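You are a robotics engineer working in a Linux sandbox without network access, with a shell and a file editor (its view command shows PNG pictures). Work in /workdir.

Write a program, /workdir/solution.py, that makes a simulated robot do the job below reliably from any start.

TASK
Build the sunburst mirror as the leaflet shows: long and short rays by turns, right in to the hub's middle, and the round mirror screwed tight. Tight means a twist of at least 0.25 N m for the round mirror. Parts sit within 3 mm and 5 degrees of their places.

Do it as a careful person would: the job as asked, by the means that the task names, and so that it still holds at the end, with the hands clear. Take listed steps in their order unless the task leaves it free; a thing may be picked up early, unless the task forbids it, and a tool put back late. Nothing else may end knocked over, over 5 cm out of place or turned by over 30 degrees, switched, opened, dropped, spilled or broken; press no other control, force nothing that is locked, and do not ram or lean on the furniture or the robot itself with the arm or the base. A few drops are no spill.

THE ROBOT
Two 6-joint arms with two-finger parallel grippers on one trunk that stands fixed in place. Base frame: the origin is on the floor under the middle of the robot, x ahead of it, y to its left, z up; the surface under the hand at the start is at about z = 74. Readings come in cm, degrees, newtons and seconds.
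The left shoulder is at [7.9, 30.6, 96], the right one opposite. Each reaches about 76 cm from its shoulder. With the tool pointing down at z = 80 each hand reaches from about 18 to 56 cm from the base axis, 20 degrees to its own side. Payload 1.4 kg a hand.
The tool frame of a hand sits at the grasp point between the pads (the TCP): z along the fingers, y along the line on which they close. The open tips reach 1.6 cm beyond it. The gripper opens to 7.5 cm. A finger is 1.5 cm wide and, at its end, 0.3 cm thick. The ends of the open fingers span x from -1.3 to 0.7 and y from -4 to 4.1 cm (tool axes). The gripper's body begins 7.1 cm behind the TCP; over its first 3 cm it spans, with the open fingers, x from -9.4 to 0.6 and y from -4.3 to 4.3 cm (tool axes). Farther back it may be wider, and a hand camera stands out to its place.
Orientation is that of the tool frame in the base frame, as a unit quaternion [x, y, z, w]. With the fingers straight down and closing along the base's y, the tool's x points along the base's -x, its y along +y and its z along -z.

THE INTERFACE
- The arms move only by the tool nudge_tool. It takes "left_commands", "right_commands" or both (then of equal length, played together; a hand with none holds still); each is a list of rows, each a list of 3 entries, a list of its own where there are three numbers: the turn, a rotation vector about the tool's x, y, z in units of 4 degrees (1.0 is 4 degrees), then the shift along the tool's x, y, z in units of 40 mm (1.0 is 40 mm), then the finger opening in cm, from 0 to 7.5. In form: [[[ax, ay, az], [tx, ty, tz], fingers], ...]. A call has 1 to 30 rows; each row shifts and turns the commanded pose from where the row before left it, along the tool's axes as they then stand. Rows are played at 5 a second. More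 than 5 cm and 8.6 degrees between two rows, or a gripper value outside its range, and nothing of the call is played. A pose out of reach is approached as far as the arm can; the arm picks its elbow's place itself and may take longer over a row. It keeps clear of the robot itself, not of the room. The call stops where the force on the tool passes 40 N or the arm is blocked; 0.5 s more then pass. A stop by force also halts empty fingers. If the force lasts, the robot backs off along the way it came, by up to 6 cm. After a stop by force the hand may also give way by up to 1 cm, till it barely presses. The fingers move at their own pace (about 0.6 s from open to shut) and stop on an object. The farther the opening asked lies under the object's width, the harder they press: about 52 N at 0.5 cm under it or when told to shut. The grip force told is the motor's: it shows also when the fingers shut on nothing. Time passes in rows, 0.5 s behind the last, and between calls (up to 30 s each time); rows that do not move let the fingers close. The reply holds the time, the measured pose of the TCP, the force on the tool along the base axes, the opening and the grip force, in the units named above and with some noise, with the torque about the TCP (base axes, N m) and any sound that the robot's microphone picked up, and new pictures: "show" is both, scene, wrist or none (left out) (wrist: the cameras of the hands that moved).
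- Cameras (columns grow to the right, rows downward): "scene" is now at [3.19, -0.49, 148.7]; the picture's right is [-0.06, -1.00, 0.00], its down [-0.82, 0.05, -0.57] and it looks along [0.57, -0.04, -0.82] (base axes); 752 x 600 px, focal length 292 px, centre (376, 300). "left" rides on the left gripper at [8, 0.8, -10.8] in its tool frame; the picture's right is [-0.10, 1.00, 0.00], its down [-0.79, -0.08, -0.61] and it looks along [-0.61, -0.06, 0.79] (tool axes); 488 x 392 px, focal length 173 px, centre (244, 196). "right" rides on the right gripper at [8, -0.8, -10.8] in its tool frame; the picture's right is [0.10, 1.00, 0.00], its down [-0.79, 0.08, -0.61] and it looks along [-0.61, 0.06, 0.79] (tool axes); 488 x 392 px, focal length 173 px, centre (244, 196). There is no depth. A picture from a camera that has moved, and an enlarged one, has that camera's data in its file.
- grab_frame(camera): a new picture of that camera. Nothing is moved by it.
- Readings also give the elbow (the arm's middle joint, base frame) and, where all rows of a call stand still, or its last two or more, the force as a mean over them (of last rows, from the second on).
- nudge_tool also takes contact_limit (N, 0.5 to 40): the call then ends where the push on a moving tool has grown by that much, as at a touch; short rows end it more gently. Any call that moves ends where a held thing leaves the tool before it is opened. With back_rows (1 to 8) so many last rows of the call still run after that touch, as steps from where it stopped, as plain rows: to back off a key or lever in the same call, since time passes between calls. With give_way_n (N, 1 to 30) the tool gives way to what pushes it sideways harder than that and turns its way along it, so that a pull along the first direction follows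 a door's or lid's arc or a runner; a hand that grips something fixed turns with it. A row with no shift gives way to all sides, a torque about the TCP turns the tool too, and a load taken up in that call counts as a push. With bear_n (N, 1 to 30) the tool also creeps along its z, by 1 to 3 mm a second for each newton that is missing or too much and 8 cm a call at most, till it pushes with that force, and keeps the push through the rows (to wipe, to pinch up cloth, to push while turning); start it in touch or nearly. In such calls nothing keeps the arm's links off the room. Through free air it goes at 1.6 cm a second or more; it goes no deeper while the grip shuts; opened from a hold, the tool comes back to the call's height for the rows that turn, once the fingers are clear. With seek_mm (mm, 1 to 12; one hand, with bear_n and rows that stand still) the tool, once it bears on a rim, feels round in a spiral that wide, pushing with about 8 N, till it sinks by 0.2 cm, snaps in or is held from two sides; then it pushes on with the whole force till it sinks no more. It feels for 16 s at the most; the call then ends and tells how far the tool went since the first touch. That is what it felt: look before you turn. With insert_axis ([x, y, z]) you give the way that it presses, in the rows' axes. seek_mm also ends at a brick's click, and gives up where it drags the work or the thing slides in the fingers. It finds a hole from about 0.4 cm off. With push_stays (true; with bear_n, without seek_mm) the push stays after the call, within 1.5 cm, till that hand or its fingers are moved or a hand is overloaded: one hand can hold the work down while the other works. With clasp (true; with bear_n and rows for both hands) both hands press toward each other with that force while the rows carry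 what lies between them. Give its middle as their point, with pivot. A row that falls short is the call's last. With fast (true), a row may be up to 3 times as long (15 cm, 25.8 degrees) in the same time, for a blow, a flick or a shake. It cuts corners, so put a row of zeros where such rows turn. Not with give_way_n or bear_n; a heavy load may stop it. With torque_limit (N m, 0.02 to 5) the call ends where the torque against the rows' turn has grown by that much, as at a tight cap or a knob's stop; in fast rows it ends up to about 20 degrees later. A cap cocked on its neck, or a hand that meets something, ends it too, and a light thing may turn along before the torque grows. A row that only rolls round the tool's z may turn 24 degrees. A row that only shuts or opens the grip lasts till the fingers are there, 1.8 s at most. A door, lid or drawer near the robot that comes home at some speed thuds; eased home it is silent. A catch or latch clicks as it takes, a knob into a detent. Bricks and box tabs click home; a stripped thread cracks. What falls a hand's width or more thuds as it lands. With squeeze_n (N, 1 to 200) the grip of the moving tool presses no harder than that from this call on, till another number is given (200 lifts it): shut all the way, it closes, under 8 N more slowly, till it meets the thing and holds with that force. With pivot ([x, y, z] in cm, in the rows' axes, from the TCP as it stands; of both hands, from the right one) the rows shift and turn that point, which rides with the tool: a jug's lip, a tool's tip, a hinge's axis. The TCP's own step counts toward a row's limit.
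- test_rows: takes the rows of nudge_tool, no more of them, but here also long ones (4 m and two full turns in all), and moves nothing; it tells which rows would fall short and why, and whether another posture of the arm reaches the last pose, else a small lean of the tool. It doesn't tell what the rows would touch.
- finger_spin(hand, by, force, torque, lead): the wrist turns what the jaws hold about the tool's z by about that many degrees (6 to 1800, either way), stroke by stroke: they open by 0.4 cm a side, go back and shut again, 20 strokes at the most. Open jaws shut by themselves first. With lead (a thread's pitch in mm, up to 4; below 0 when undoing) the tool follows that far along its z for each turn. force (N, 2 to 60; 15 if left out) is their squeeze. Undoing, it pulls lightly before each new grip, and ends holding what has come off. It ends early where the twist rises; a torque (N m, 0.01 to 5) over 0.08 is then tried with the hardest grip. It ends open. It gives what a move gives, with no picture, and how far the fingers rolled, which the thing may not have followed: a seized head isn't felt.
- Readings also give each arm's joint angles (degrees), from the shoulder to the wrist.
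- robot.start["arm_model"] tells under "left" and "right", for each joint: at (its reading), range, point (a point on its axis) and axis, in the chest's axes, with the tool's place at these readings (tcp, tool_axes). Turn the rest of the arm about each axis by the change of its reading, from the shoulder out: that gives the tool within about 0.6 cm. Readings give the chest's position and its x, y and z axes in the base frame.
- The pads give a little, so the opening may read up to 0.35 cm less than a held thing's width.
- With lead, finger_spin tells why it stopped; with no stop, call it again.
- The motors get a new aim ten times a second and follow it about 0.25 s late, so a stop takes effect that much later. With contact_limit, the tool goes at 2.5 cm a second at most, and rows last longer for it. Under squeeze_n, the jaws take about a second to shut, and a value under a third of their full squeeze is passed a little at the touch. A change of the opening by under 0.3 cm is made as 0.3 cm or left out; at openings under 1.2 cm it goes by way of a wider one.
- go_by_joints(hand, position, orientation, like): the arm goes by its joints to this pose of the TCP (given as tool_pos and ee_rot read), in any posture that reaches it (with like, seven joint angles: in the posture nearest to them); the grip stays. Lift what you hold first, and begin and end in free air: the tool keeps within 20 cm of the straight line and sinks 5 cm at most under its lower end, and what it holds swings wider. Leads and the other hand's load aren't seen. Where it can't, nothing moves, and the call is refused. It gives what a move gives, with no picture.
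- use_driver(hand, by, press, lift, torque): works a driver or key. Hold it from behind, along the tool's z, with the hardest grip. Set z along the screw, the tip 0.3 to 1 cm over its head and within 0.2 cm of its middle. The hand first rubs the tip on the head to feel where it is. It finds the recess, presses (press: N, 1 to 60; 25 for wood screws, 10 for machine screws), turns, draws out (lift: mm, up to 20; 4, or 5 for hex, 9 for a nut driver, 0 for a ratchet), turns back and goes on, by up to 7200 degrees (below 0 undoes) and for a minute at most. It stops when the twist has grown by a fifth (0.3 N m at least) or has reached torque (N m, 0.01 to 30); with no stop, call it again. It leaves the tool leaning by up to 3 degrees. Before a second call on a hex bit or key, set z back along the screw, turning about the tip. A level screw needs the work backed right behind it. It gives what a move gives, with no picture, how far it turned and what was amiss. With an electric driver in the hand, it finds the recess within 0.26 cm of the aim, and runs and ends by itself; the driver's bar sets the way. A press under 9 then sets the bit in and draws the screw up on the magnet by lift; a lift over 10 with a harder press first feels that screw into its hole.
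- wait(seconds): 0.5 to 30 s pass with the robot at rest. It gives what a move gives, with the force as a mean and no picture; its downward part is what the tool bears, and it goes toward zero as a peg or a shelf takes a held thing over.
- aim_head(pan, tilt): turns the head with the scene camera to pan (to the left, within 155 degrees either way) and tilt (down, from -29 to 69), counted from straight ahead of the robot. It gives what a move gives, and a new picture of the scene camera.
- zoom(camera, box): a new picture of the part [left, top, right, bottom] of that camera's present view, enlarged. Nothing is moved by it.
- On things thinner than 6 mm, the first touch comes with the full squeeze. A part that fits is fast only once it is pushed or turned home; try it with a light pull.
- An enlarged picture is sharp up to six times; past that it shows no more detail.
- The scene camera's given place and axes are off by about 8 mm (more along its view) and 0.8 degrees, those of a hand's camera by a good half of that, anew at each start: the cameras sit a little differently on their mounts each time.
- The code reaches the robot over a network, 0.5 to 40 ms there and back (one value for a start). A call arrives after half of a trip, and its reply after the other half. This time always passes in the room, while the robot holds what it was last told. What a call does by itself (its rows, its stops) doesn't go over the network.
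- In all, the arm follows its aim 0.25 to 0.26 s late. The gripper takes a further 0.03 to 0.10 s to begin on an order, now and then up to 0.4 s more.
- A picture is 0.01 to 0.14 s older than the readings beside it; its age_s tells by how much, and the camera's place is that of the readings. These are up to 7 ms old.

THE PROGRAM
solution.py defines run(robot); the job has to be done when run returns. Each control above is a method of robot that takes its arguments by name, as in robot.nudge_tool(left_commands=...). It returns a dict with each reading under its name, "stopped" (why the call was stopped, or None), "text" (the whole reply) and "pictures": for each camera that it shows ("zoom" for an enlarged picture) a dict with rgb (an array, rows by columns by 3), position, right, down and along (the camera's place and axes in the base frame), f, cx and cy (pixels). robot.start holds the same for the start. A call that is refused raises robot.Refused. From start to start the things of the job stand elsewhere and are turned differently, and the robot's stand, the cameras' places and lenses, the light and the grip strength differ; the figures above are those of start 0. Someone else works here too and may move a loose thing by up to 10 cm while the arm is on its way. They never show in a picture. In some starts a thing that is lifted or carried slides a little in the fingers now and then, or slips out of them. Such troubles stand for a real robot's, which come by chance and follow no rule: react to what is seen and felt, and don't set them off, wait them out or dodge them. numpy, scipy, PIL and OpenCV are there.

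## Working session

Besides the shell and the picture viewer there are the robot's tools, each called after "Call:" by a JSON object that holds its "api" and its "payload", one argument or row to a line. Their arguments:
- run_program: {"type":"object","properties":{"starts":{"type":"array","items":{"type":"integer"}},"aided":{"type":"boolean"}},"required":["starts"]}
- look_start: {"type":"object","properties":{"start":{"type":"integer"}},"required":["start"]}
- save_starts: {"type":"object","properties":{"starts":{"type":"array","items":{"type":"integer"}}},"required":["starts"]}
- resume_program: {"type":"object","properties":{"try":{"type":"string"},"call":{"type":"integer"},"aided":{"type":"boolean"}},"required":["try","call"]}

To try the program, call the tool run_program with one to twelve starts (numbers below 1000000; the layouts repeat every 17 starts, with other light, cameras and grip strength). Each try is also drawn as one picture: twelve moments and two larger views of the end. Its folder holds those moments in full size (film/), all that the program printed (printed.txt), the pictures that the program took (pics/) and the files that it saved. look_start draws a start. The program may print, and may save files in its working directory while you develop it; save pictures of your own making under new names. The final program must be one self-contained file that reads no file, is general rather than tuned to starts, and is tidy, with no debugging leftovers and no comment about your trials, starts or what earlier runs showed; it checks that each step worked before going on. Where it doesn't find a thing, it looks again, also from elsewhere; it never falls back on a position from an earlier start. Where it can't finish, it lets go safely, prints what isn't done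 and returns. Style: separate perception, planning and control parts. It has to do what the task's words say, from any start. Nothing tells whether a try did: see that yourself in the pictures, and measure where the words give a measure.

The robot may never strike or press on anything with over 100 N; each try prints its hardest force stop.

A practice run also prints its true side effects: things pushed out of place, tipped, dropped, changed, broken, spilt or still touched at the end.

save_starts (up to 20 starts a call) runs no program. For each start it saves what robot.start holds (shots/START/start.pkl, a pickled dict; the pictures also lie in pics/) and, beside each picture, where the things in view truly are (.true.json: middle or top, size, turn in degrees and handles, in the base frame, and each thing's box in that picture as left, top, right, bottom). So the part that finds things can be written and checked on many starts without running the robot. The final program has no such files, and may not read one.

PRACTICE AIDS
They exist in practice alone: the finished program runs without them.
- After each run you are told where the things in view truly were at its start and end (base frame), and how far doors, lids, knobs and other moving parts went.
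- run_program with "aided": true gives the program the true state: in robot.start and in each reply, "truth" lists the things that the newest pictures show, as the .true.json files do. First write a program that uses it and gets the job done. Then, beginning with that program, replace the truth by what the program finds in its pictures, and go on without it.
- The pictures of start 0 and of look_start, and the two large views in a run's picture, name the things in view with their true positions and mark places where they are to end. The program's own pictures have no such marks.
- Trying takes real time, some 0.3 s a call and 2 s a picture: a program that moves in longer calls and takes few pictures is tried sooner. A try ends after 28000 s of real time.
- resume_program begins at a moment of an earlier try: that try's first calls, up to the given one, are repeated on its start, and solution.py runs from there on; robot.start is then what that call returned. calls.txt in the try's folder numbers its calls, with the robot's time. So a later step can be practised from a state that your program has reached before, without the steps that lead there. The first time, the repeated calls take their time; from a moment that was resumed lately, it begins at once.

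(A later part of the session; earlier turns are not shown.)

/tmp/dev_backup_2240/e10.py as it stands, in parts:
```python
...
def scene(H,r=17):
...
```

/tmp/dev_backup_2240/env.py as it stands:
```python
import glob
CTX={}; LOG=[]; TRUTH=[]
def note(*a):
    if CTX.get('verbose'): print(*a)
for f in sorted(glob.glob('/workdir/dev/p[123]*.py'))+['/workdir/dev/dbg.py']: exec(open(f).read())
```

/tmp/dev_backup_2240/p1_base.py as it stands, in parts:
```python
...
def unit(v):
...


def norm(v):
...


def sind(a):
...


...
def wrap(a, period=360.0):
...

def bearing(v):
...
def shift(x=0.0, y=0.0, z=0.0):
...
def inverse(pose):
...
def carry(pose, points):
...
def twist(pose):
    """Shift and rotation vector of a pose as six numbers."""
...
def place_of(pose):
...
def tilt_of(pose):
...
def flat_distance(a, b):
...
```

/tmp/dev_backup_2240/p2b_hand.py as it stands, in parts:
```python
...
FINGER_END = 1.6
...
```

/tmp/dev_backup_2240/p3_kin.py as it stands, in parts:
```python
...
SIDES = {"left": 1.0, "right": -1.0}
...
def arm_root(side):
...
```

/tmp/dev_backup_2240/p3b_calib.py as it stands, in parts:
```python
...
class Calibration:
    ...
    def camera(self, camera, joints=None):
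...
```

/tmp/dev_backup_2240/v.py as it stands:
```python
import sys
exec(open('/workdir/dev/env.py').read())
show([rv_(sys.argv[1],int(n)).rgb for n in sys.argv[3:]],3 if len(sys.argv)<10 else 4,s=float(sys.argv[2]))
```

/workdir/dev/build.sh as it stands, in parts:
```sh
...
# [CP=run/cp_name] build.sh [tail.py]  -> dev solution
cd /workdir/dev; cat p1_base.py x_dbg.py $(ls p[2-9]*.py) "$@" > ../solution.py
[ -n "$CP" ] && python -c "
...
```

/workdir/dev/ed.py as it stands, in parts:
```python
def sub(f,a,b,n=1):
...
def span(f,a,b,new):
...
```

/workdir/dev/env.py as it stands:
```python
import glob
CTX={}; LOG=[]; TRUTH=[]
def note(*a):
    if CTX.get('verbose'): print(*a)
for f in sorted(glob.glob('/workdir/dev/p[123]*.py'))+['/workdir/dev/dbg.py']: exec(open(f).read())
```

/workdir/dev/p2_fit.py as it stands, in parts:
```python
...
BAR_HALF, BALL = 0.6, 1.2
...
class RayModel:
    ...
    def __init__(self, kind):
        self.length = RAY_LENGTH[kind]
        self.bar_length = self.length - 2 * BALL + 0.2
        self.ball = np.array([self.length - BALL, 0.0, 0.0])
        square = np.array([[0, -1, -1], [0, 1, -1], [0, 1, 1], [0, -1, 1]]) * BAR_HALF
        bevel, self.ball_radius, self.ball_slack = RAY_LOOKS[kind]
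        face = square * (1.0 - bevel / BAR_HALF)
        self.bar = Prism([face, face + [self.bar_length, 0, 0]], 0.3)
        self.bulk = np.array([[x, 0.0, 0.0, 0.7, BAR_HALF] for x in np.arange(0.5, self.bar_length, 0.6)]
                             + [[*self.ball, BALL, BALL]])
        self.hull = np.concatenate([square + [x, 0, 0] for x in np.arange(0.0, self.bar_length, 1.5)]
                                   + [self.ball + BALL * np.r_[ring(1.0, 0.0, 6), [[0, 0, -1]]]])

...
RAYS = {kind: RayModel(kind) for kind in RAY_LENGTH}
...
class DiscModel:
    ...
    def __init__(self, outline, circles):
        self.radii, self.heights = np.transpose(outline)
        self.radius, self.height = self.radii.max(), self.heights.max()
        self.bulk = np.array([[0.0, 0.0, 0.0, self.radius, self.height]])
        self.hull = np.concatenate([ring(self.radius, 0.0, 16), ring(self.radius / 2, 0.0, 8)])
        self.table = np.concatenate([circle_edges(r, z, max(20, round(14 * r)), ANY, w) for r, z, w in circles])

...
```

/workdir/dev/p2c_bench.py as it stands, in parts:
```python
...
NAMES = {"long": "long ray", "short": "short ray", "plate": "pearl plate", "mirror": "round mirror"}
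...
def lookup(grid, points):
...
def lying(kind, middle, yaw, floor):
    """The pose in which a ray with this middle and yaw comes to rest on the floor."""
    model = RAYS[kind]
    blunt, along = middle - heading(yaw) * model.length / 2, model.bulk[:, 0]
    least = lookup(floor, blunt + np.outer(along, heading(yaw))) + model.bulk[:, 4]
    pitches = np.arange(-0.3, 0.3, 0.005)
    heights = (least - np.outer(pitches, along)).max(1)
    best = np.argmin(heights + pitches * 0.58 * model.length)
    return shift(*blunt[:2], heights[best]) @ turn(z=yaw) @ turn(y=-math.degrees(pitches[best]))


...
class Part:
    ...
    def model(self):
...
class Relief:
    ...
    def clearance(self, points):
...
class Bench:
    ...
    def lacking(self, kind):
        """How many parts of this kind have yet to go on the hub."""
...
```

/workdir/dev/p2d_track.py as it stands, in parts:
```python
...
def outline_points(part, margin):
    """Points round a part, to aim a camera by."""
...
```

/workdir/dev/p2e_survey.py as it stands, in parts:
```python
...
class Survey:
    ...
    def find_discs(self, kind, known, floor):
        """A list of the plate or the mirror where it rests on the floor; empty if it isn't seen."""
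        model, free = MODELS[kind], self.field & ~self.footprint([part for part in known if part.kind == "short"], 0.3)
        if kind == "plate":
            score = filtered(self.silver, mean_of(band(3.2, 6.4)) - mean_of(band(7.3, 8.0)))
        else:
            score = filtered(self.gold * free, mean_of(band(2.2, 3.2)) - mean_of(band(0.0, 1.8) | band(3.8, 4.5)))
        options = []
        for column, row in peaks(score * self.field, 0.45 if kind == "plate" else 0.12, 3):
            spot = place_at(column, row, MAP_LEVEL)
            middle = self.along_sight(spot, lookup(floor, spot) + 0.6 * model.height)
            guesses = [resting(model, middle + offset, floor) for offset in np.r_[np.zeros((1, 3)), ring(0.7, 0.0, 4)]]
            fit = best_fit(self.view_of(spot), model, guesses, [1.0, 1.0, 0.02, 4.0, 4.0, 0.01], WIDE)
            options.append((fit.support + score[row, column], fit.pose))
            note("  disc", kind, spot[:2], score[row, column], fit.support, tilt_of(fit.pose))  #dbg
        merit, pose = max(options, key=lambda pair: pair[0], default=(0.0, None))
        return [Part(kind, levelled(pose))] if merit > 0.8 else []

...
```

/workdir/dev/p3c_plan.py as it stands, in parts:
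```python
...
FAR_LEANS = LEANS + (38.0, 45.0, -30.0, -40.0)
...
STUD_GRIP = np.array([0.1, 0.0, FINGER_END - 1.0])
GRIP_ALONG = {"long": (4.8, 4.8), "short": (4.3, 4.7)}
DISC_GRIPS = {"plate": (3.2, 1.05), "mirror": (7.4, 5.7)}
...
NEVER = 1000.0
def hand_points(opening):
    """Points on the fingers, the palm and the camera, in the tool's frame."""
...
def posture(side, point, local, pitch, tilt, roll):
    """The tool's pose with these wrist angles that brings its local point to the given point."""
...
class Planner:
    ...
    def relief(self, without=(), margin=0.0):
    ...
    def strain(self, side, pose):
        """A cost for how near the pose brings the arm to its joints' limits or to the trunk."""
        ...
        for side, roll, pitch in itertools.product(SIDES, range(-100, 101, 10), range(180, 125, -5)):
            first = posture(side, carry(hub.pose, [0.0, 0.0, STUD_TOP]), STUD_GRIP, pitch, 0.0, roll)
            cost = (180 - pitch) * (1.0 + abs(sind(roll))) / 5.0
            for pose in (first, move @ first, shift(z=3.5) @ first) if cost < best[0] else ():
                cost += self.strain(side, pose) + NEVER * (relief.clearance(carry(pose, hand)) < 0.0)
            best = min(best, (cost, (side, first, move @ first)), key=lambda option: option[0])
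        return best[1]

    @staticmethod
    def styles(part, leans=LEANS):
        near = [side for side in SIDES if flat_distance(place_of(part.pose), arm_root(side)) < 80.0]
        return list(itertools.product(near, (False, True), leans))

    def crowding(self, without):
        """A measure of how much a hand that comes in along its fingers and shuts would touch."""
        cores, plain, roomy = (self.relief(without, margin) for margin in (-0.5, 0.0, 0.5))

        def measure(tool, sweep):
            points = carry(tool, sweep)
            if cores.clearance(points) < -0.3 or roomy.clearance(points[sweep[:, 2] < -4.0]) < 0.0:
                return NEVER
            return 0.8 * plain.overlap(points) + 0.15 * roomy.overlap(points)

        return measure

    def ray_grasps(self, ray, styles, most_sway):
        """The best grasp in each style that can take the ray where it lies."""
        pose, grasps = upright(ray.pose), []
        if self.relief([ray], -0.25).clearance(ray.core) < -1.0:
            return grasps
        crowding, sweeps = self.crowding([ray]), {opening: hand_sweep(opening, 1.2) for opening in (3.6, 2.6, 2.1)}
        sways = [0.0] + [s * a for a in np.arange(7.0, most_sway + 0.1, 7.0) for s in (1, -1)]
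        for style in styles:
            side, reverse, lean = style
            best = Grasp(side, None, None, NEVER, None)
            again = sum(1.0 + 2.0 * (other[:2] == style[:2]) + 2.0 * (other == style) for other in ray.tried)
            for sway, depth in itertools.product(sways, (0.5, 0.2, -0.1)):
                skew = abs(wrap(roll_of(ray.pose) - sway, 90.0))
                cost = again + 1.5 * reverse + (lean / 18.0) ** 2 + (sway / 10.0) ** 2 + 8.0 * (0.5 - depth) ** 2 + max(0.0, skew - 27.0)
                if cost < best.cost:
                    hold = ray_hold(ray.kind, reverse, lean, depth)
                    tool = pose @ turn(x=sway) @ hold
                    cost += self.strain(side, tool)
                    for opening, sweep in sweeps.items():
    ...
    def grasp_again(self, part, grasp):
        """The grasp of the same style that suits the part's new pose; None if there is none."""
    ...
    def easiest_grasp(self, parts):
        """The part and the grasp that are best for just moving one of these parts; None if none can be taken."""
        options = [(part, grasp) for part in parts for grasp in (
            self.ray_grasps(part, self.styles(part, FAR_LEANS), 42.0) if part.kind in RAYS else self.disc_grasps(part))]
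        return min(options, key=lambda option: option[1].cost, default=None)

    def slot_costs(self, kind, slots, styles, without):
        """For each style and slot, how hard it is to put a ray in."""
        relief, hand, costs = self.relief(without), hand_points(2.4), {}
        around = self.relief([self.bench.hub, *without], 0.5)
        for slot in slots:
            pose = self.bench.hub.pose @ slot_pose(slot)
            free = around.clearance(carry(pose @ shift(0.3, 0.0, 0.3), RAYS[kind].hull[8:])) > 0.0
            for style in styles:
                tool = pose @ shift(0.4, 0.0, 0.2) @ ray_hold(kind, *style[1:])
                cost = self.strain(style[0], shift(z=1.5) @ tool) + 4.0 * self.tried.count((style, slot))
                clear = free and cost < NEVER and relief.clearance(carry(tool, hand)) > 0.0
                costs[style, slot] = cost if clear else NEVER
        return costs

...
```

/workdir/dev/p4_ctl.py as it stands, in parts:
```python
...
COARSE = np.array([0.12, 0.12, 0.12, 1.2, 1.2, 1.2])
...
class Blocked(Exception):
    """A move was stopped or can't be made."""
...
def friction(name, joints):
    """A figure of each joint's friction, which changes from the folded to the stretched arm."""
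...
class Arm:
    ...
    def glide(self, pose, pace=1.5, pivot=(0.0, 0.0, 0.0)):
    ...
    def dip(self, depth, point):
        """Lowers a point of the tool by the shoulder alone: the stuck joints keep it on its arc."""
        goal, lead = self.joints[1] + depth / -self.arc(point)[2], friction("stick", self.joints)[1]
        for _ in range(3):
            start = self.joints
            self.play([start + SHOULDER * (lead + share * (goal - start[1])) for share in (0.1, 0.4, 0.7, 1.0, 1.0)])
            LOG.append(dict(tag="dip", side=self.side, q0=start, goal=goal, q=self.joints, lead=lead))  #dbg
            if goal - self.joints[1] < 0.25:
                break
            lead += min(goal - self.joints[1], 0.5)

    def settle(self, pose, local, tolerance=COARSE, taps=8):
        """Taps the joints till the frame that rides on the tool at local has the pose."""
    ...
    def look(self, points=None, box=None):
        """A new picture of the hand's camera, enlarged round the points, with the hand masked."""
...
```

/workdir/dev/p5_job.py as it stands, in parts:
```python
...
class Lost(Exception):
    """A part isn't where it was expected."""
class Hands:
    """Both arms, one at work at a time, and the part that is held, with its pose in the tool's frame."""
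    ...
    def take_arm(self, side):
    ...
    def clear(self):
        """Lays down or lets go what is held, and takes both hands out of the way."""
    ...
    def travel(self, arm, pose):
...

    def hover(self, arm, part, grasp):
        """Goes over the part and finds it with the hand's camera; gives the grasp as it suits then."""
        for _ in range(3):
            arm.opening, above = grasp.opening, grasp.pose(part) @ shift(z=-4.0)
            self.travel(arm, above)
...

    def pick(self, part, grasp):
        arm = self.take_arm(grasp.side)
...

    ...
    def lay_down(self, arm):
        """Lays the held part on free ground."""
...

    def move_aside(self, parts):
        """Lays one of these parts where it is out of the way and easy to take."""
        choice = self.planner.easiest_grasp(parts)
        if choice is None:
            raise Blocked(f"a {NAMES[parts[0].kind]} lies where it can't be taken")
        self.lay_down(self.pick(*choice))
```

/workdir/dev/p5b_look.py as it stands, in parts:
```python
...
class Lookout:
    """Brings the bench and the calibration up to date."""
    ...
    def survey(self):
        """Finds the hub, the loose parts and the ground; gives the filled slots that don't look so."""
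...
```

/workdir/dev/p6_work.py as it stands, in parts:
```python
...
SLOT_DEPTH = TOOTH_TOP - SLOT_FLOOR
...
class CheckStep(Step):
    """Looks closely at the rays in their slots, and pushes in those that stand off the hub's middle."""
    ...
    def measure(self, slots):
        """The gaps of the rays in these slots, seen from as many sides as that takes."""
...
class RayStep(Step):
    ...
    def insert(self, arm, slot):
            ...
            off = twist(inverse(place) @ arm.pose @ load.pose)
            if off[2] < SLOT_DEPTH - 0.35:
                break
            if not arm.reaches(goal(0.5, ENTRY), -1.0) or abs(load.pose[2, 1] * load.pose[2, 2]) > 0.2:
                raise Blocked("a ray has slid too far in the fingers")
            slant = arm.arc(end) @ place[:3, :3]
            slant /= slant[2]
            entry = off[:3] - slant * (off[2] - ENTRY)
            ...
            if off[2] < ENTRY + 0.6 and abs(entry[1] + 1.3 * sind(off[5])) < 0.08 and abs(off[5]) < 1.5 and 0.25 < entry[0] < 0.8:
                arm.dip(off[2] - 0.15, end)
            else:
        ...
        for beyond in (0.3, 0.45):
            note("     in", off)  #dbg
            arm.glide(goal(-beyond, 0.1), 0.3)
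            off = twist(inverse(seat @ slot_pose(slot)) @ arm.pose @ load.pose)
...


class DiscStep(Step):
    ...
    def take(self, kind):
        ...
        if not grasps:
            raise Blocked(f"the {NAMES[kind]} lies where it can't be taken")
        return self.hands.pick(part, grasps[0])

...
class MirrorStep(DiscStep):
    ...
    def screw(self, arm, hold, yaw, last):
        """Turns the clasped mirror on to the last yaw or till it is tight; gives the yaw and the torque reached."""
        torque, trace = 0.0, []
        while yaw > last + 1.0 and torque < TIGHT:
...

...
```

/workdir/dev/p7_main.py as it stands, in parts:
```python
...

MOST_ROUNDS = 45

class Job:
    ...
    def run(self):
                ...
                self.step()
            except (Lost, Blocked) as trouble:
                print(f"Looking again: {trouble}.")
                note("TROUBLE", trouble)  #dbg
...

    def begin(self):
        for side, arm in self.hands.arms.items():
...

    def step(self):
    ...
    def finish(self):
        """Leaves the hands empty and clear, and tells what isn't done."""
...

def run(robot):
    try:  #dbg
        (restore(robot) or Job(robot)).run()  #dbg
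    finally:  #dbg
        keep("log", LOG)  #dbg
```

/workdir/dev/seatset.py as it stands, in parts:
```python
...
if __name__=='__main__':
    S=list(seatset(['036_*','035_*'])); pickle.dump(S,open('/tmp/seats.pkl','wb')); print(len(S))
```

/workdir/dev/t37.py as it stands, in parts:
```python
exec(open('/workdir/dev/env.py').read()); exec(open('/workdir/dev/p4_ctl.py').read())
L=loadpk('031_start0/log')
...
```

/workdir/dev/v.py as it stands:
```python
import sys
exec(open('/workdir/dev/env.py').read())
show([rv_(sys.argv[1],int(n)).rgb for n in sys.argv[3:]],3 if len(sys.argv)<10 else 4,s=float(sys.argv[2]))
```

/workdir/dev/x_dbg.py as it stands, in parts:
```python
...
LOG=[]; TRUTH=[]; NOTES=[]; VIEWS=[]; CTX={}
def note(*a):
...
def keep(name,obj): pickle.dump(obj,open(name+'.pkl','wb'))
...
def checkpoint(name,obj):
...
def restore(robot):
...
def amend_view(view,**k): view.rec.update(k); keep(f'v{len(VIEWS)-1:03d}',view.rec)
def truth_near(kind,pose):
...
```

```bash
cd /workdir/dev; sed -i "s/\['036_\*','035_\*'\]/['036_*']/" seatset.py; (python seatset.py && python t45.py) > /tmp/t45.out 2>&1 &
cd /workdir/dev; cat p3_kin.py; cat > t46.py <<'E'
exec(open('/workdir/dev/env.py').read())
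import json
for s in range(17):
    T=json.load(open(glob.glob(f'/workdir/shots/{s}/pics/*scene*.true.json')[0]))
    T=T if isinstance(T,list) else T['things']
    for t in T:
        if 'centre' in t and any(k in t['name'] for k in ('ray','plate','round')):
            c=np.array(t['centre']); d=min((flat_distance(c,arm_root(sd)),sd) for sd in SIDES)
            if d[0]>56: print(s,t['name'],c,'yaw',t['yaw'],'dist %.1f'%d[0],d[1],'rel %.0f'%wrap(t['yaw']-bearing(c-arm_root(d[1]))))
E
python t46.py
```

```text
# ---------------------------------------------------------------------------
# Planning: the arm's kinematics and paths
# ---------------------------------------------------------------------------

SIDES = {"left": 1.0, "right": -1.0}
UPPER_ARM, FOREARM, WRIST = 26.4, math.hypot(24.5, 6.0), 7.4
FOREARM_BEND = bearing((24.5, 6.0))
HAND = turn(y=90.0) @ shift(4.395, 0.0, 16.625)
HAND_BACK = inverse(HAND)
DOWN = turn(y=180.0)
JOINT_LOW = np.array([-135.0, -70.0, 32.0, -83.0, -80.0, -113.0])
JOINT_HIGH = np.array([135.0, 105.0, 160.0, 83.0, 80.0, 113.0])


def arm_root(side):
    return np.array([6.0, 30.0 * SIDES[side], 96.0])


def to_polar(joints):
    """Swing, reach and height of the wrist, pitch, tilt and roll of the hand."""
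    pitch = joints[1] + joints[2] + joints[3]
    links = ((UPPER_ARM, joints[1]), (FOREARM, joints[1] + joints[2] - FOREARM_BEND), (WRIST, pitch))
    reach = 2.0 + sum(length * sind(angle) for length, angle in links)
    height = sum(length * cosd(angle) for length, angle in links)
    return np.array([joints[0], reach, height, pitch, joints[4], joints[5]])


def from_polar(polar):
    """The joints for a polar pose. Beyond the arm's reach the elbow comes out straight."""
    swing, reach, height, pitch, tilt, roll = polar
    r, z = reach - 2.0 - WRIST * sind(pitch), height - WRIST * cosd(pitch)
    cosine = (r * r + z * z - UPPER_ARM ** 2 - FOREARM ** 2) / (2 * UPPER_ARM * FOREARM)
    bend = math.degrees(math.acos(max(-1.0, min(1.0, cosine))))
    shoulder = bearing((z, r)) - bearing((UPPER_ARM + FOREARM * cosd(bend), FOREARM * sind(bend)))
    elbow = bend + FOREARM_BEND
    return np.array([swing, shoulder, elbow, pitch - shoulder - elbow, tilt, roll])


def tool_pose(side, joints):
    swing, reach, height, pitch, tilt, roll = to_polar(joints)
    wrist = shift(*arm_root(side)) @ turn(z=swing) @ shift(reach, 0.0, height)
    return wrist @ turn(y=pitch - 90.0) @ turn(z=tilt) @ turn(x=roll) @ HAND


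def arm_joints(side, pose):
    wrist = pose @ HAND_BACK
    offset = place_of(wrist) - arm_root(side)
    swing = bearing(offset)
    axes = turn(z=-swing) @ wrist
    pitch = (bearing((axes[0, 0], -axes[2, 0])) + 90.0) % 360.0
    tilt = math.degrees(math.asin(max(-1.0, min(1.0, axes[1, 0]))))
    roll = bearing((axes[1, 1], -axes[1, 2]))
    return from_polar([swing, math.hypot(offset[0], offset[1]), offset[2], pitch, tilt, roll])


def elbow_place(side, joints):
    reach = 2.0 + UPPER_ARM * sind(joints[1])
    return arm_root(side) + reach * heading(joints[0]) + [0.0, 0.0, UPPER_ARM * cosd(joints[1])]


def joint_room(joints):
    """Degrees left to the nearest joint limit; negative if the pose can't be taken."""
    return float(np.minimum(joints - JOINT_LOW, JOINT_HIGH - joints).min())


def slopes(function, values, step=0.01):
    """A function's value and its derivatives by each of the values."""
    base = function(values)
    return base, np.array([function(values + step * e) - base for e in np.eye(len(values))]).T / step


def read_joints(side, reply):
    """The joint readings, refined with the finer readings of tool and elbow."""
    told, sign = reply[side + "_joint angles"], -SIDES[side]
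    rough = np.array([sign * told[0], told[1], told[3], told[4], sign * (90.0 - told[5]), sign * told[6]])
    tool = shift(*reply[side + "_tool_pos"])
    tool[:3, :3] = Rotation.from_quat(reply[side + "_ee_rot"]).as_matrix()

    def misfit(joints):
        off = twist(inverse(tool) @ tool_pose(side, joints))
        elbow = elbow_place(side, joints) - reply[side + "_elbow"]
        return np.r_[(joints - rough) / 0.03, off[:3] / 0.01, off[3:] / 0.04, elbow / 0.01]

    error, slope = slopes(misfit, rough)
    return rough - np.linalg.lstsq(slope, error, rcond=None)[0]


def eased(count):
    """Shares of a way for so many rows, starting and ending slowly."""
    speed = np.minimum(np.minimum(np.arange(count), np.arange(count)[::-1]) + 1.0, 3.0)
    return np.cumsum(speed) / speed.sum()


def sampled(side, joints_at, pace):
    """Joints along a way, at most pace cm and twice as many degrees apart."""
    poses = [tool_pose(side, joints_at(t)) for t in np.linspace(0.0, 1.0, 9)]
    steps = [twist(inverse(a) @ b) for a, b in zip(poses, poses[1:])]
    rows = 8 * max(max(norm(s[:3]), norm(s[3:]) / 2.1) for s in steps) / pace
    return [joints_at(t) for t in eased(math.ceil(rows + min(rows, 2.0)) or 1)]


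def swing_path(side, start, goal, pace):
    a, b = to_polar(start), to_polar(goal)
    return sampled(side, lambda t: from_polar(a + t * (b - a)), pace)


def straight_path(side, start, goal, pace, pivot=(0.0, 0.0, 0.0)):
    """The pivot, a point of the tool, goes straight while the tool turns evenly about it."""
    a, b = (tool_pose(side, joints) @ shift(*pivot) for joints in (start, goal))
    run, spin = place_of(b) - place_of(a), twist(inverse(a) @ b)[3:]
    back = inverse(shift(*pivot))
    return sampled(side, lambda t: arm_joints(side, shift(*run * t) @ a @ turn(*spin * t) @ back), pace)


def camera_pose(picture):
    pose = shift(*picture["position"])
    axes = np.array([picture["right"], picture["down"], picture["along"]]).T
    pose[:3, :3] = Rotation.from_matrix(axes).as_matrix()
    return pose


5 long ray [62.7 26.3 74.9] yaw -30.0 dist 56.8 left rel -26
6 short ray [ 71.  -19.8  75. ] yaw -91.0 dist 65.8 right rel -100
7 short ray [ 67.7 -33.7  75. ] yaw 100.0 dist 61.8 right rel 103
9 long ray [63.4 35.4 76. ] yaw 90.0 dist 57.7 left rel 85
13 long ray [63.9 32.8 76. ] yaw 89.0 dist 58.0 left rel 86
13 short ray [ 64.4 -21.4  76. ] yaw -89.0 dist 59.0 right rel -97
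14 short ray [ 68.8 -14.   75. ] yaw -79.0 dist 64.8 right rel -93
15 short ray [ 62.7 -28.8  75. ] yaw 42.0 dist 56.7 right rel 41
16 long ray [64.7 38.3 74.9] yaw -129.0 dist 59.3 left rel -137
```

```bash
cd /workdir/dev; python - <<'E'
import cv2,glob,numpy as np
ims=[cv2.imread(glob.glob(f'/workdir/shots/{s}/pics/*scene.png')[0])[130:450,80:680] for s in (6,14,7,16)]
cv2.imwrite('/tmp/a.png',np.vstack([np.hstack(ims[:2]),np.hstack(ims[2:])]))
E
cat p2b_hand.py | head -30
```

```text
# ---------------------------------------------------------------------------
# Perception: the hub and the hand's own fingers
# ---------------------------------------------------------------------------

FINGER_TIP = np.array([0.75, 0.15, 1.3])
FINGER_END = 1.6
PINCH = np.array([0.45, 0.0, 1.55])
FINGER = np.array([[[x, y, z] for x in xs for y in (-0.08, thick)] for z, xs, thick in (
    (FINGER_END, (0.1, 0.7), 0.35), (-0.6, (-1.7, 0.1), 1.05), (-4.6, (-5.5, -0.4), 3.3), (-7.1, (-8.0, -0.6), 3.3))])
PALM = np.array([[x, y, z] for x in (-9.4, 0.6) for y in (-4.8, 4.8) for z in (-7.1, -10.0)])


def sample(image, pixels):
    return cv2.remap(image, (pixels - 0.5).astype(np.float32), None, cv2.INTER_LINEAR,
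                     borderMode=cv2.BORDER_REPLICATE)


def hand_mask(view, tool, opening):
    """The pixels of a hand's picture that show the hand itself."""
    mask = np.zeros(view.rgb.shape[:2], np.uint8)
    finger = FINGER + [0.0, opening / 2, 0.0]
    for body in [part.reshape(-1, 3) * [1, side, 1] for part in (finger[:2], finger[1:]) for side in (1, -1)] + [PALM]:
        pixels = np.clip(view.project(carry(tool, body)), -20000, 20000)
        cv2.fillConvexPoly(mask, cv2.convexHull(pixels.astype(np.int32)), 1)
    return mask


def same_slots(hub, like):
    """The hub's pose, turned by whole slots to come nearest to the other pose."""
    return hub @ turn(z=round(yaw_of(inverse(hub) @ like) / SLOT_STEP) * SLOT_STEP)
```

View /tmp/a.png

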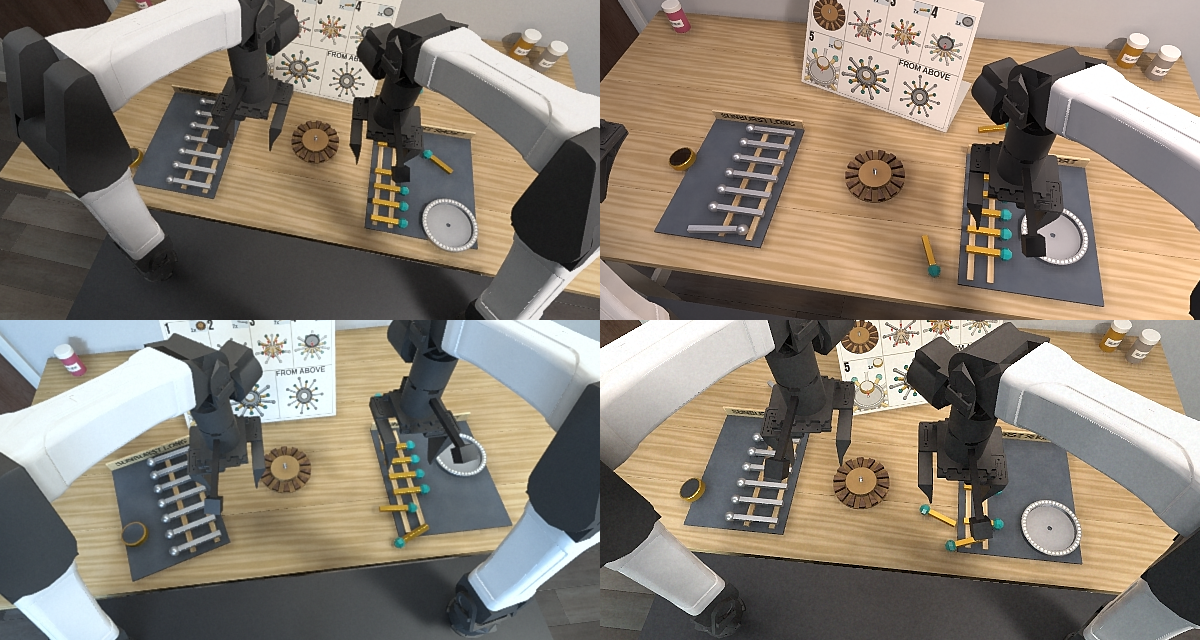

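```bash
cd /workdir/dev; grep -m3 -n "SURVEY" ../runs/036_start6/notes.txt | cut -c1-120; python - <<'E'
import json,glob
for s in (6,14,7,16):
    T=json.load(open(glob.glob(f'/workdir/shots/{s}/pics/*scene*.true.json')[0])); T=T if isinstance(T,list) else T['things']
    print(s,[(t['name'],t.get('centre',t.get('top')),t.get('size'),t.get('yaw')) for t in T if not any(k in t['name'] for k in ('ray','plate','round'))  or t['centre'][0]>64])
E
python v.py 036_start6 0.8 0 2 3
```

```text
11:[8 11s v4] SURVEY 0 [] {'long': 7, 'short': 7, 'plate': 1, 'mirror': 1} amiss []
44:[55 104s v29] SURVEY 0 [] {'long': 7, 'short': 7, 'plate': 1, 'mirror': 1} amiss []
60:[71 130s v35] SURVEY 0 [] {'long': 7, 'short': 7, 'plate': 1, 'mirror': 1} amiss []
6 [('slotted hub', [47.0, 5.2, 75.6], [13.6, 13.6, 3.3], 40.0), ('short ray', [71.0, -19.8, 75.0], [8.8, 2.4, 2.4], -91.0)]
14 [('slotted hub', [51.2, 13.1, 75.6], [13.6, 13.6, 3.3], 35.0), ('short ray', [68.8, -14.0, 75.0], [8.8, 2.4, 2.4], -79.0)]
7 [('slotted hub', [46.7, -1.4, 75.6], [13.6, 13.6, 3.3], -41.0), ('short ray', [67.7, -33.7, 75.0], [8.8, 2.4, 2.4], 100.0)]
16 [('slotted hub', [39.6, 12.4, 75.6], [13.6, 13.6, 3.3], 101.0), ('long ray', [64.7, 38.3, 74.9], [12.2, 2.4, 2.4], -129.0)]
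```

View /tmp/a.png

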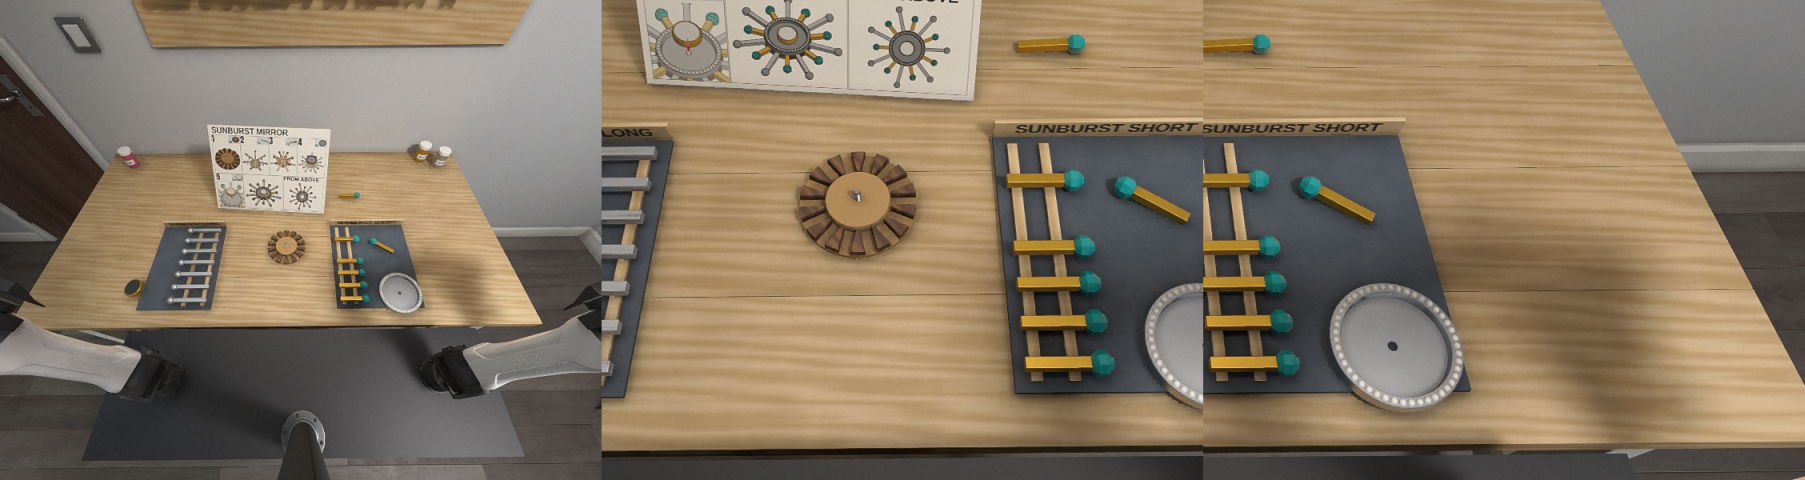

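```bash
cd /workdir/dev; cat /tmp/t45.out; cat t42.py | head -30; ls ../runs/036_start6/cp_* | head -40 | xargs -n1 basename | tr '\n' ' '
```

```text
exec(open('/workdir/dev/env.py').read())
import sys,glob,time
def resurvey(run,n):
    S=Survey([rv_(run,k) for k in range(n-4,n)]); b=Bench(); place=S.hub_places()[0]; b.hub=Part('hub',shift(*place)); F=[]
    for _ in range(2): b.loose=[]; S.find_loose(b); S.map_floor(b.parts()); F.append(S.floor.copy())
    return S,b,F[0]
if __name__=='__main__':
  ims=[]
  for d in sorted(glob.glob('/workdir/runs/0[23]*/v004.pkl')):
    run=d.split('/')[-2]
    if 'SURVEY' not in open(f'/workdir/runs/{run}/notes.txt').read(3000) or 'side' in rv_(run,0).rec: continue
    t0=time.time(); S,b,f0=resurvey(run,4)
    print(run,'%.1fs'%(time.time()-t0),' '.join(f'{p.kind[0]}{p.pose[2,3]:.1f}/{-math.degrees(math.asin(p.pose[2,0])):.0f}' for p in b.loose if abs(p.pose[2,3]-76)>.01 or p.kind not in RAYS),len(b.loose))
cp_1002.pkl cp_1007.pkl cp_1012.pkl cp_1017.pkl cp_1022.pkl cp_1027.pkl cp_1032.pkl cp_1037.pkl cp_1042.pkl cp_1047.pkl cp_1052.pkl cp_1057.pkl cp_1062.pkl cp_1067.pkl cp_1072.pkl cp_1077.pkl cp_1082.pkl cp_1087.pkl cp_1092.pkl cp_1097.pkl cp_1102.pkl cp_1107.pkl cp_111.pkl cp_1112.pkl cp_1117.pkl cp_1122.pkl cp_253.pkl cp_297.pkl cp_3.pkl cp_376.pkl cp_466.pkl cp_50.pkl cp_530.pkl cp_66.pkl cp_713.pkl cp_734.pkl cp_756.pkl cp_774.pkl cp_795.pkl cp_823.pkl 
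```

```bash
cd /workdir/dev; python - <<'E'
from ed import *
sub('p2_fit.py','''        self.ball = np.array([self.length - BALL, 0.0, 0.0])
''','''        self.ball = np.array([self.length - BALL, 0.0, 0.0])
        self.balance = np.array([0.58 * self.length, 0.0, 0.0])
''')
sub('p2_fit.py','''        self.bulk = np.array([[0.0, 0.0, 0.0, self.radius, self.height]])
''','''        self.balance = np.array([0.0, 0.0, 0.6 * self.height])
        self.bulk = np.array([[0.0, 0.0, 0.0, self.radius, self.height]])
''')
sub('p2c_bench.py','pitches * 0.58 * model.length','pitches * model.balance[0]')
sub('p2e_survey.py','lookup(floor, spot) + 0.6 * model.height','lookup(floor, spot) + model.balance[2]')
sub('p3c_plan.py','''GRIP_ALONG =''','''RAKE_TIP = np.array([0.4, 0.0, FINGER_END])
GRIP_ALONG =''')
sub('p3c_plan.py','self.styles(part, FAR_LEANS), 42.0)','self.styles(part, FAR_LEANS), 28.0)')
sub('p3c_plan.py','''    def slot_costs(self''','''    def rake(self, part):
        """The arm and the first and last pose of its shut fingers that draw a far part nearer; None if there are none."""
        middle, hull = carry(part.pose, part.model.balance) - [0.0, 0.0, 0.3], carry(part.pose, part.model.hull)
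        side = min(SIDES, key=lambda side: flat_distance(middle, arm_root(side)))
        inward, hand = unit((arm_root(side) - middle) * [1, 1, 0]), hand_points(0.0)
        whole, around = self.relief(margin=0.25), self.relief([part], 0.5)
        room = next((way for way in np.arange(0.0, 9.0, 0.5) if around.clearance(hull + (way + 1.0) * inward) < -0.4), 9.0)

        def steepest(way, roll, relief):
            for pitch in range(175, 115, -5):
                pose = posture(side, middle + way * inward, RAKE_TIP, pitch, 0.0, roll)
                if all(self.strain(side, shift(z=rise) @ pose) < NEVER for rise in (0.0, 3.0)):
                    return pose if relief.clearance(carry(pose, hand)) > 0.0 else None
            return None

        for roll in (90.0, -90.0, 70.0, -70.0, 45.0, -45.0, 20.0, -20.0, 0.0) if room > 2.5 else ():
            first = next((pose for pose in (steepest(-way, roll, whole) for way in np.arange(2.0, 6.0, 0.5)) if pose is not None), None)
            way = [steepest(share * (room - 1.5), roll, around) for share in (0.0, 0.3, 0.6, 1.0)]
            if all(pose is not None for pose in [first] + way):
                return side, first, way[-1]
        return None

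    def slot_costs(self''')
span('p5_job.py','    def hover(self','    def pick(self','''    @staticmethod
    def sight(arm, part):
        """Finds a loose part with the hand's camera."""
        view = arm.look(outline_points(part, 1.8))
        amend_view(view, guess=part.pose, kind=part.kind)  #dbg
        fit = (locate_ray if part.kind in RAYS else locate_disc)(view, part)
        note("  see", twist(inverse(part.pose) @ fit.pose), fit.support, fit.count, "pitch %.1f" % -math.degrees(math.asin(fit.pose[2, 0])), truth_near(part.kind, fit.pose))  #dbg
        part.exact = fit.support > 0.55 and fit.count >= 25
        if not part.exact:
            raise Lost(f"a {NAMES[part.kind]} isn't where it was seen")
        part.pose = fit.pose

    def hover(self, arm, part, grasp):
        """Goes over the part and finds it; gives the grasp as it suits then."""
        for _ in range(3):
            arm.opening, above = grasp.opening, grasp.pose(part) @ shift(z=-4.0)
            self.travel(arm, above)
            note(part.kind, place_of(part.pose), grasp.style, grasp.sway, grasp.yaw, grasp.opening, grasp.cost)  #dbg
            self.sight(arm, part)
            grasp = self.planner.grasp_again(part, grasp)
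            if grasp is None:
                raise Blocked(f"a {NAMES[part.kind]} can't be taken as planned")
            off = twist(inverse(above) @ grasp.pose(part) @ shift(z=-4.0))
            if norm(off[:3]) < 1.3 and norm(off[3:]) < 12.0:
                return grasp
        raise Lost(f"a {NAMES[part.kind]} doesn't stay where it is seen")

''')
span('p5_job.py','    def move_aside(self',None,'''    def move_aside(self, parts):
        """Brings one of these parts to where it is out of the way and easy to take."""
        choice = self.planner.easiest_grasp(parts)
        if choice is None:
            self.rake(min(parts, key=lambda part: len(part.tried)))
        else:
            self.lay_down(self.pick(*choice))

    def rake(self, part):
        """Draws a part that can't be taken where it lies nearer, with the shut fingers."""
        part.tried.append(("rake",))
        plan = self.planner.rake(part)
        if plan is None:
            raise Blocked(f"a {NAMES[part.kind]} lies where it can't be taken")
        side, first, last = plan
        arm, seen = self.take_arm(side), carry(part.pose, part.model.balance)
        note("rake", part.kind, seen, side, twist(first), tilt_of(first), twist(last), tilt_of(last))  #dbg
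        arm.opening = 0.0
        self.travel(arm, shift(z=3.0) @ first)
        self.sight(arm, part)
        error = shift(*carry(part.pose, part.model.balance) - seen)
        arm.glide(error @ first, 1.0)
        arm.settle(error @ first @ shift(*RAKE_TIP), shift(*RAKE_TIP), 1.5 * COARSE)
        arm.glide(error @ last, 0.8, RAKE_TIP)
        arm.glide(shift(z=3.0) @ arm.pose, 1.0)
        arm.opening, part.exact = 3.0, False
        raise Lost(f"a {NAMES[part.kind]} had to be drawn nearer")


''')
sub('p6_work.py','''            raise Blocked(f"the {NAMES[kind]} lies where it can't be taken")
''','''            self.hands.rake(part)
''')
sub('p6_work.py','''            if off[2] < SLOT_DEPTH - 0.35:
                break
''','''            if off[2] < SLOT_DEPTH - 0.35:
                note("     in", off)  #dbg
                if abs(off[1] + 1.3 * sind(off[5])) > 0.22:
                    raise Blocked("a ray has come down beside its slot")
                break
''')
sub('p6_work.py','''            note("     in", off)  #dbg
            arm.glide(goal''','''            arm.glide(goal''')
sub('p6_work.py','arm.dip(off[2] - 0.15, end)','arm.dip(off[2] - 0.22, end)')
sub('p4_ctl.py','friction("stick", self.joints)[1]\n','friction("stick", self.joints)[1] - 0.15\n')
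sub('p6_work.py','torque, trace = 0.0, []','torque = 0.0\n        trace = []  #dbg')
span('p7_main.py','MOST_ROUNDS = 45','    def begin','''MOST_ROUNDS, MOST_IDLE_ROUNDS = 70, 16
MOST_ROUNDS, MOST_IDLE_ROUNDS = 30, 9  #dbg


class Job:
    """Works in rounds: clear the hands, look over the table, then do the step that is due."""

    def __init__(self, robot):
        self.hands = Hands(robot)
        self.bench, self.planner = self.hands.bench, self.hands.planner
        self.lookout = Lookout(self.hands)

    def run(self):
        built = []
        while len(built) < MOST_ROUNDS and built.count(max(built, default=0)) < MOST_IDLE_ROUNDS:
            try:
                if self.round():
                    break
            except TROUBLES as trouble:
                print(f"Looking again: {trouble}.")
                note("TROUBLE", trouble, "" if isinstance(trouble, (Lost, Blocked)) else __import__("traceback").format_exc())  #dbg
            built.append(len(self.bench.built()))
        self.finish()

    def round(self):
        """Does one round; True if it finds the job done."""
        if "scene" not in self.hands.calibration.told:
            self.begin()
        self.hands.clear()
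        checkpoint(self.hands.link.calls, self)  #dbg
        doubtful = self.lookout.survey()
        if doubtful:
            CheckStep(self.hands).measure(doubtful)
        if self.bench.tight and not self.bench.lacking("mirror"):
            return True
        self.step()
        return False

''')
sub('p7_main.py','except (Lost, Blocked) as trouble:\n            print(f"The hands','except TROUBLES as trouble:\n            print(f"The hands')
sub('p7_main.py','MOST_ROUNDS, MOST_IDLE_ROUNDS = 70','TROUBLES = (Lost, Blocked, ValueError, ArithmeticError, LookupError, cv2.error)\nMOST_ROUNDS, MOST_IDLE_ROUNDS = 70')
span('p7_main.py','def run(robot):',None,'''def run(robot):
    return run_dbg(robot)  #dbg
    Job(robot).run()
''')
open('x_dbg.py','a').write('''
def run_dbg(robot):
    try: (restore(robot) or Job(robot)).run()
    finally: keep("log", LOG)
''')
E
grep -n "told" p3b_calib.py; cat /tmp/t45.out
```

```text
18:    def __init__(self, told):
19:        self.told = told
41:        return self.told[camera] @ from_twist(self.values[self.MOUNTS[camera]])
230
036_start4 67 long False 75.7 7 -0.46 [0.41 0.84 0.46] [-0.21  0.05  0.5 ] hub 0.84
036_start4 70 long False 75.7 7 -0.46 [0.55 0.92 0.47] [-0.15 -0.08  0.71] hub 0.94
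036_start4 77 long False 75.4 33 -0.01 [0.58 0.59 0.67] [-0.07 -0.01  0.73] hub 0.92
036_start4 91 long False 75.4 42 0.07 [0.44 0.54 0.98] [-0.07  0.06  0.44] hub 0.81
036_start4 95 long False 75.4 42 0.07 [0.4  0.67 0.93] [0.3  0.09 0.13] hub 0.79
036_start4 108 long False 75.7 6 -0.73 [0.58 0.99 0.54] [ 0.51  0.19 -0.62] hub 0.79
036_start4 110 long False 75.7 6 -0.73 [0.57 0.82 0.32] [ 0.23 -0.06  0.21] hub 0.90
036_start4 115 long False 75.8 11 -0.49 [0.16 0.43 0.48] [ 0.12 -0.01 -0.31] hub 0.75
036_start4 116 long False 75.8 11 -0.49 [0.41 0.53 0.37] [ 0.4  -0.13  0.69] hub 0.82
036_start4 117 long False 75.8 11 -0.49 [0.39 0.49 0.35] [ 0.79 -0.11  0.65] hub 0.80
036_start4 130 long False 75.7 6 -0.10 [0.8  0.96 0.47] [-0.15 -0.08  0.44] hub 0.83
036_start4 158 long False 75.4 43 -0.00 [0.7  0.55 0.95] [-0.07  0.    0.74] hub 0.77
036_start4 421 long False 75.7 6 -0.37 [0.88 0.89 0.43] [-0.34  0.11  0.37] hub 0.75
036_start4 421 long False 75.7 6 -0.69 [0.36 0.97 0.34] [ 0.24 -0.04 -0.96] hub 0.75
036_start4 421 long False 75.4 44 -0.03 [0.5  0.48 0.88] [-0.21  0.04 -0.23] hub 0.75
036_start4 422 long False 75.4 37 0.00 [0.46 0.5  0.92] [ 0.2  -0.06  0.54] hub 0.73
036_start4 422 long False 75.4 44 -0.03 [0.29 0.52 0.84] [ 0.23  0.01 -0.48] hub 0.73
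036_start4 423 long False 75.7 6 -0.37 [0.49 0.81 0.6 ] [-0.08 -0.03  0.09] hub 0.78
036_start4 423 long False 75.4 37 0.00 [0.47 0.59 0.92] [0.18 0.04 0.42] hub 0.78
036_start4 423 long False 75.7 6 -0.69 [0.63 0.81 0.35] [-0.29 -0.03  0.66] hub 0.78
036_start4 424 long False 75.7 6 -0.37 [0.64 0.85 0.52] [ 0.16 -0.06  0.48] hub 0.71
036_start4 424 long False 75.4 44 -0.03 [0.5  0.46 0.94] [ 0.14  0.07 -0.88] hub 0.71
036_start4 426 long False 75.7 6 -0.20 [0.29 0.72 0.52] [0.13 0.   0.03] hub 0.69
036_start4 426 long False 75.4 44 -0.03 [0.31 0.48 0.92] [ 0.16  0.05 -0.18] hub 0.69
036_start4 438 long False 75.4 129 -0.05 [0.5  0.59 0.92] [-0.06  0.01 -0.28] hub 0.68
036_start4 447 long False 75.5 25 0.14 [0.69 0.64 0.58] [ 0.02 -0.   -0.44] hub 0.75
036_start4 459 long False 75.7 10 -0.30 [0.22 0.21 0.51] [-0.02  0.   -0.24] hub 0.73
036_start4 460 long False 75.7 10 -0.30 [0.38 0.47 0.45] [ 0.04 -0.04  0.23] hub 0.74
036_start4 461 long False 75.7 10 -0.30 [0.68 0.45 0.46] [-0.27 -0.13 -0.24] hub 0.74
036_start4 475 long False 75.7 6 -0.20 [0.72 0.94 0.43] [-0.25 -0.13 -0.12] hub 0.70
036_start4 481 long False 75.7 6 -0.37 [0.81 0.91 0.4 ] [0.36 0.1  0.61] hub 0.77
036_start4 481 long False 75.7 6 -0.69 [0.45 0.91 0.27] [-0.2  -0.06 -0.43] hub 0.77
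036_start4 481 long False 75.4 131 -0.03 [0.57 0.62 0.88] [-0.2   0.04 -0.42] hub 0.77
036_start4 482 short False 75.2 0 0.03 [0.92 0.94 0.49] [ 0.04 -0.01  0.35] hub 0.75
036_start4 482 long False 75.4 32 0.08 [0.61 0.58 0.7 ] [ 0.04 -0.05  0.99] hub 0.76
036_start4 483 long False 75.7 6 -0.69 [0.49 0.65 0.31] [-0.11 -0.03  1.1 ] hub 0.76
036_start4 485 long False 75.7 6 -0.69 [0.54 0.87 0.34] [-0.24 -0.09 -0.12] hub 0.75
036_start4 486 long False 75.7 6 -0.20 [0.44 0.82 0.53] [ 0.15 -0.01 -1.1 ] hub 0.74
036_start4 516 long False 75.7 6 -0.51 [0.61 0.88 0.5 ] [-0.04 -0.07  0.61] hub 0.81
036_start4 516 long False 75.4 31 0.06 [0.47 0.55 0.79] [ 0.04 -0.04  0.51] hub 0.82
036_start4 517 long False 75.7 6 -0.51 [0.88 0.89 0.5 ] [0.   0.06 0.72] hub 0.81
036_start4 518 long False 75.4 31 0.06 [0.52 0.64 0.88] [ 0.31 -0.03 -0.37] hub 0.87
036_start4 520 long False 75.4 31 0.06 [0.51 0.52 0.81] [ 0.04 -0.03  0.47] hub 0.80
036_start4 521 long False 75.4 135 0.05 [0.61 0.64 0.87] [0.22 0.04 0.15] hub 0.81
036_start4 545 long False 75.7 6 -0.19 [0.84 0.98 0.45] [-0.17 -0.21  1.43] hub 0.80
036_start5 101 long False 75.2 0 -0.04 [0.96 0.96 0.55] [-0.02 -0.01  0.6 ] hub 0.91
036_start5 121 long False 75.2 0 0.03 [0.96 0.97 0.43] [-0.06  0.02 -0.63] hub 0.93
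036_start6 67 long False 75.2 0 0.24 [0.99 0.99 0.55] [ 0.21  0.01 -0.67] hub 0.93
036_start6 76 long False 75.4 42 -0.01 [0.6  0.52 0.97] [-0.01  0.11 -0.24] hub 0.83
036_start6 77 long False 75.4 42 -0.01 [0.59 0.55 0.97] [-0.07  0.12 -0.15] hub 0.82
036_start6 84 long False 75.7 9 -0.50 [0.22 0.62 0.46] [0.75 0.   0.37] hub 0.81
036_start6 85 long False 75.7 9 -0.50 [0.7  0.85 0.49] [-0.08 -0.14 -0.57] hub 0.86
036_start6 93 long False 75.7 8 -0.27 [0.39 0.68 0.54] [0.4  0.05 0.55] hub 0.77
036_start6 96 long False 75.7 8 -0.27 [0.62 0.79 0.44] [-0.09 -0.07 -0.27] hub 0.67
036_start6 132 long False 75.4 49 0.31 [0.32 0.39 0.41] [-0.12  0.01 -0.32] hub 0.78
036_start6 133 long False 75.4 49 0.31 [0.43 0.36 0.55] [-0.15  0.01 -0.44] hub 0.80
036_start6 136 long False 75.4 49 0.31 [0.4  0.32 0.41] [-0.15  0.04 -0.34] hub 0.75
036_start6 157 long False 75.7 6 -0.46 [0.55 0.98 0.55] [ 0.77 -0.16  0.85] hub 0.77
036_start6 158 long False 75.7 6 -0.46 [0.76 0.97 0.46] [-0.33  0.09 -0.66] hub 0.83
036_start6 159 long False 75.7 6 -0.46 [0.8  0.92 0.53] [-0.34  0.08 -0.59] hub 0.80
036_start6 226 long False 75.5 31 0.26 [0.27 0.27 0.24] [-0.15  0.01  0.66] hub 0.73
036_start6 228 long False 75.5 31 0.26 [0.41 0.36 0.42] [ 0.4   0.06 -0.23] hub 0.76
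036_start6 229 long False 75.5 31 0.26 [0.27 0.32 0.4 ] [-0.03  0.03 -0.04] hub 0.77
036_start6 230 long False 75.5 31 0.26 [0.26 0.33 0.32] [0.53 0.02 0.46] hub 0.72
036_start6 250 long False 75.8 87 -0.56 [0.3  0.3  0.26] [-0.15 -0.03 -0.11] hub 0.74
036_start6 252 long False 75.8 87 -0.56 [0.26 0.31 0.22] [ 0.23 -0.09  0.22] hub 0.72
036_start6 254 long False 75.8 87 -0.56 [0.35 0.27 0.31] [-0.16 -0.01 -0.22] hub 0.75
036_start6 255 long False 75.8 87 -0.56 [0.23 0.25 0.19] [-0.1  -0.06 -0.41] hub 0.79
036_start6 305 long False 75.2 0 -0.02 [1.   0.99 0.51] [-0.01  0.01 -0.3 ] hub 0.85
0 0 62 [0.79 0.93 0.99 0.51 0.63 0.8  0.42 0.52 0.78] gap err [-0.04  0.02  0.1 ]
0 1 48 [0.78 0.95 1.   0.48 0.72 0.96 0.4  0.49 0.69] gap err [-0.12 -0.02  0.08]
1 0 28 [0.63 0.83 0.99 0.37 0.5  0.65 0.34 0.4  0.54] gap err [-0.07  0.06  0.2 ]
1 1 28 [0.53 0.89 1.   0.35 0.6  0.72 0.28 0.44 0.58] gap err [-0.16  0.01  0.59]
```

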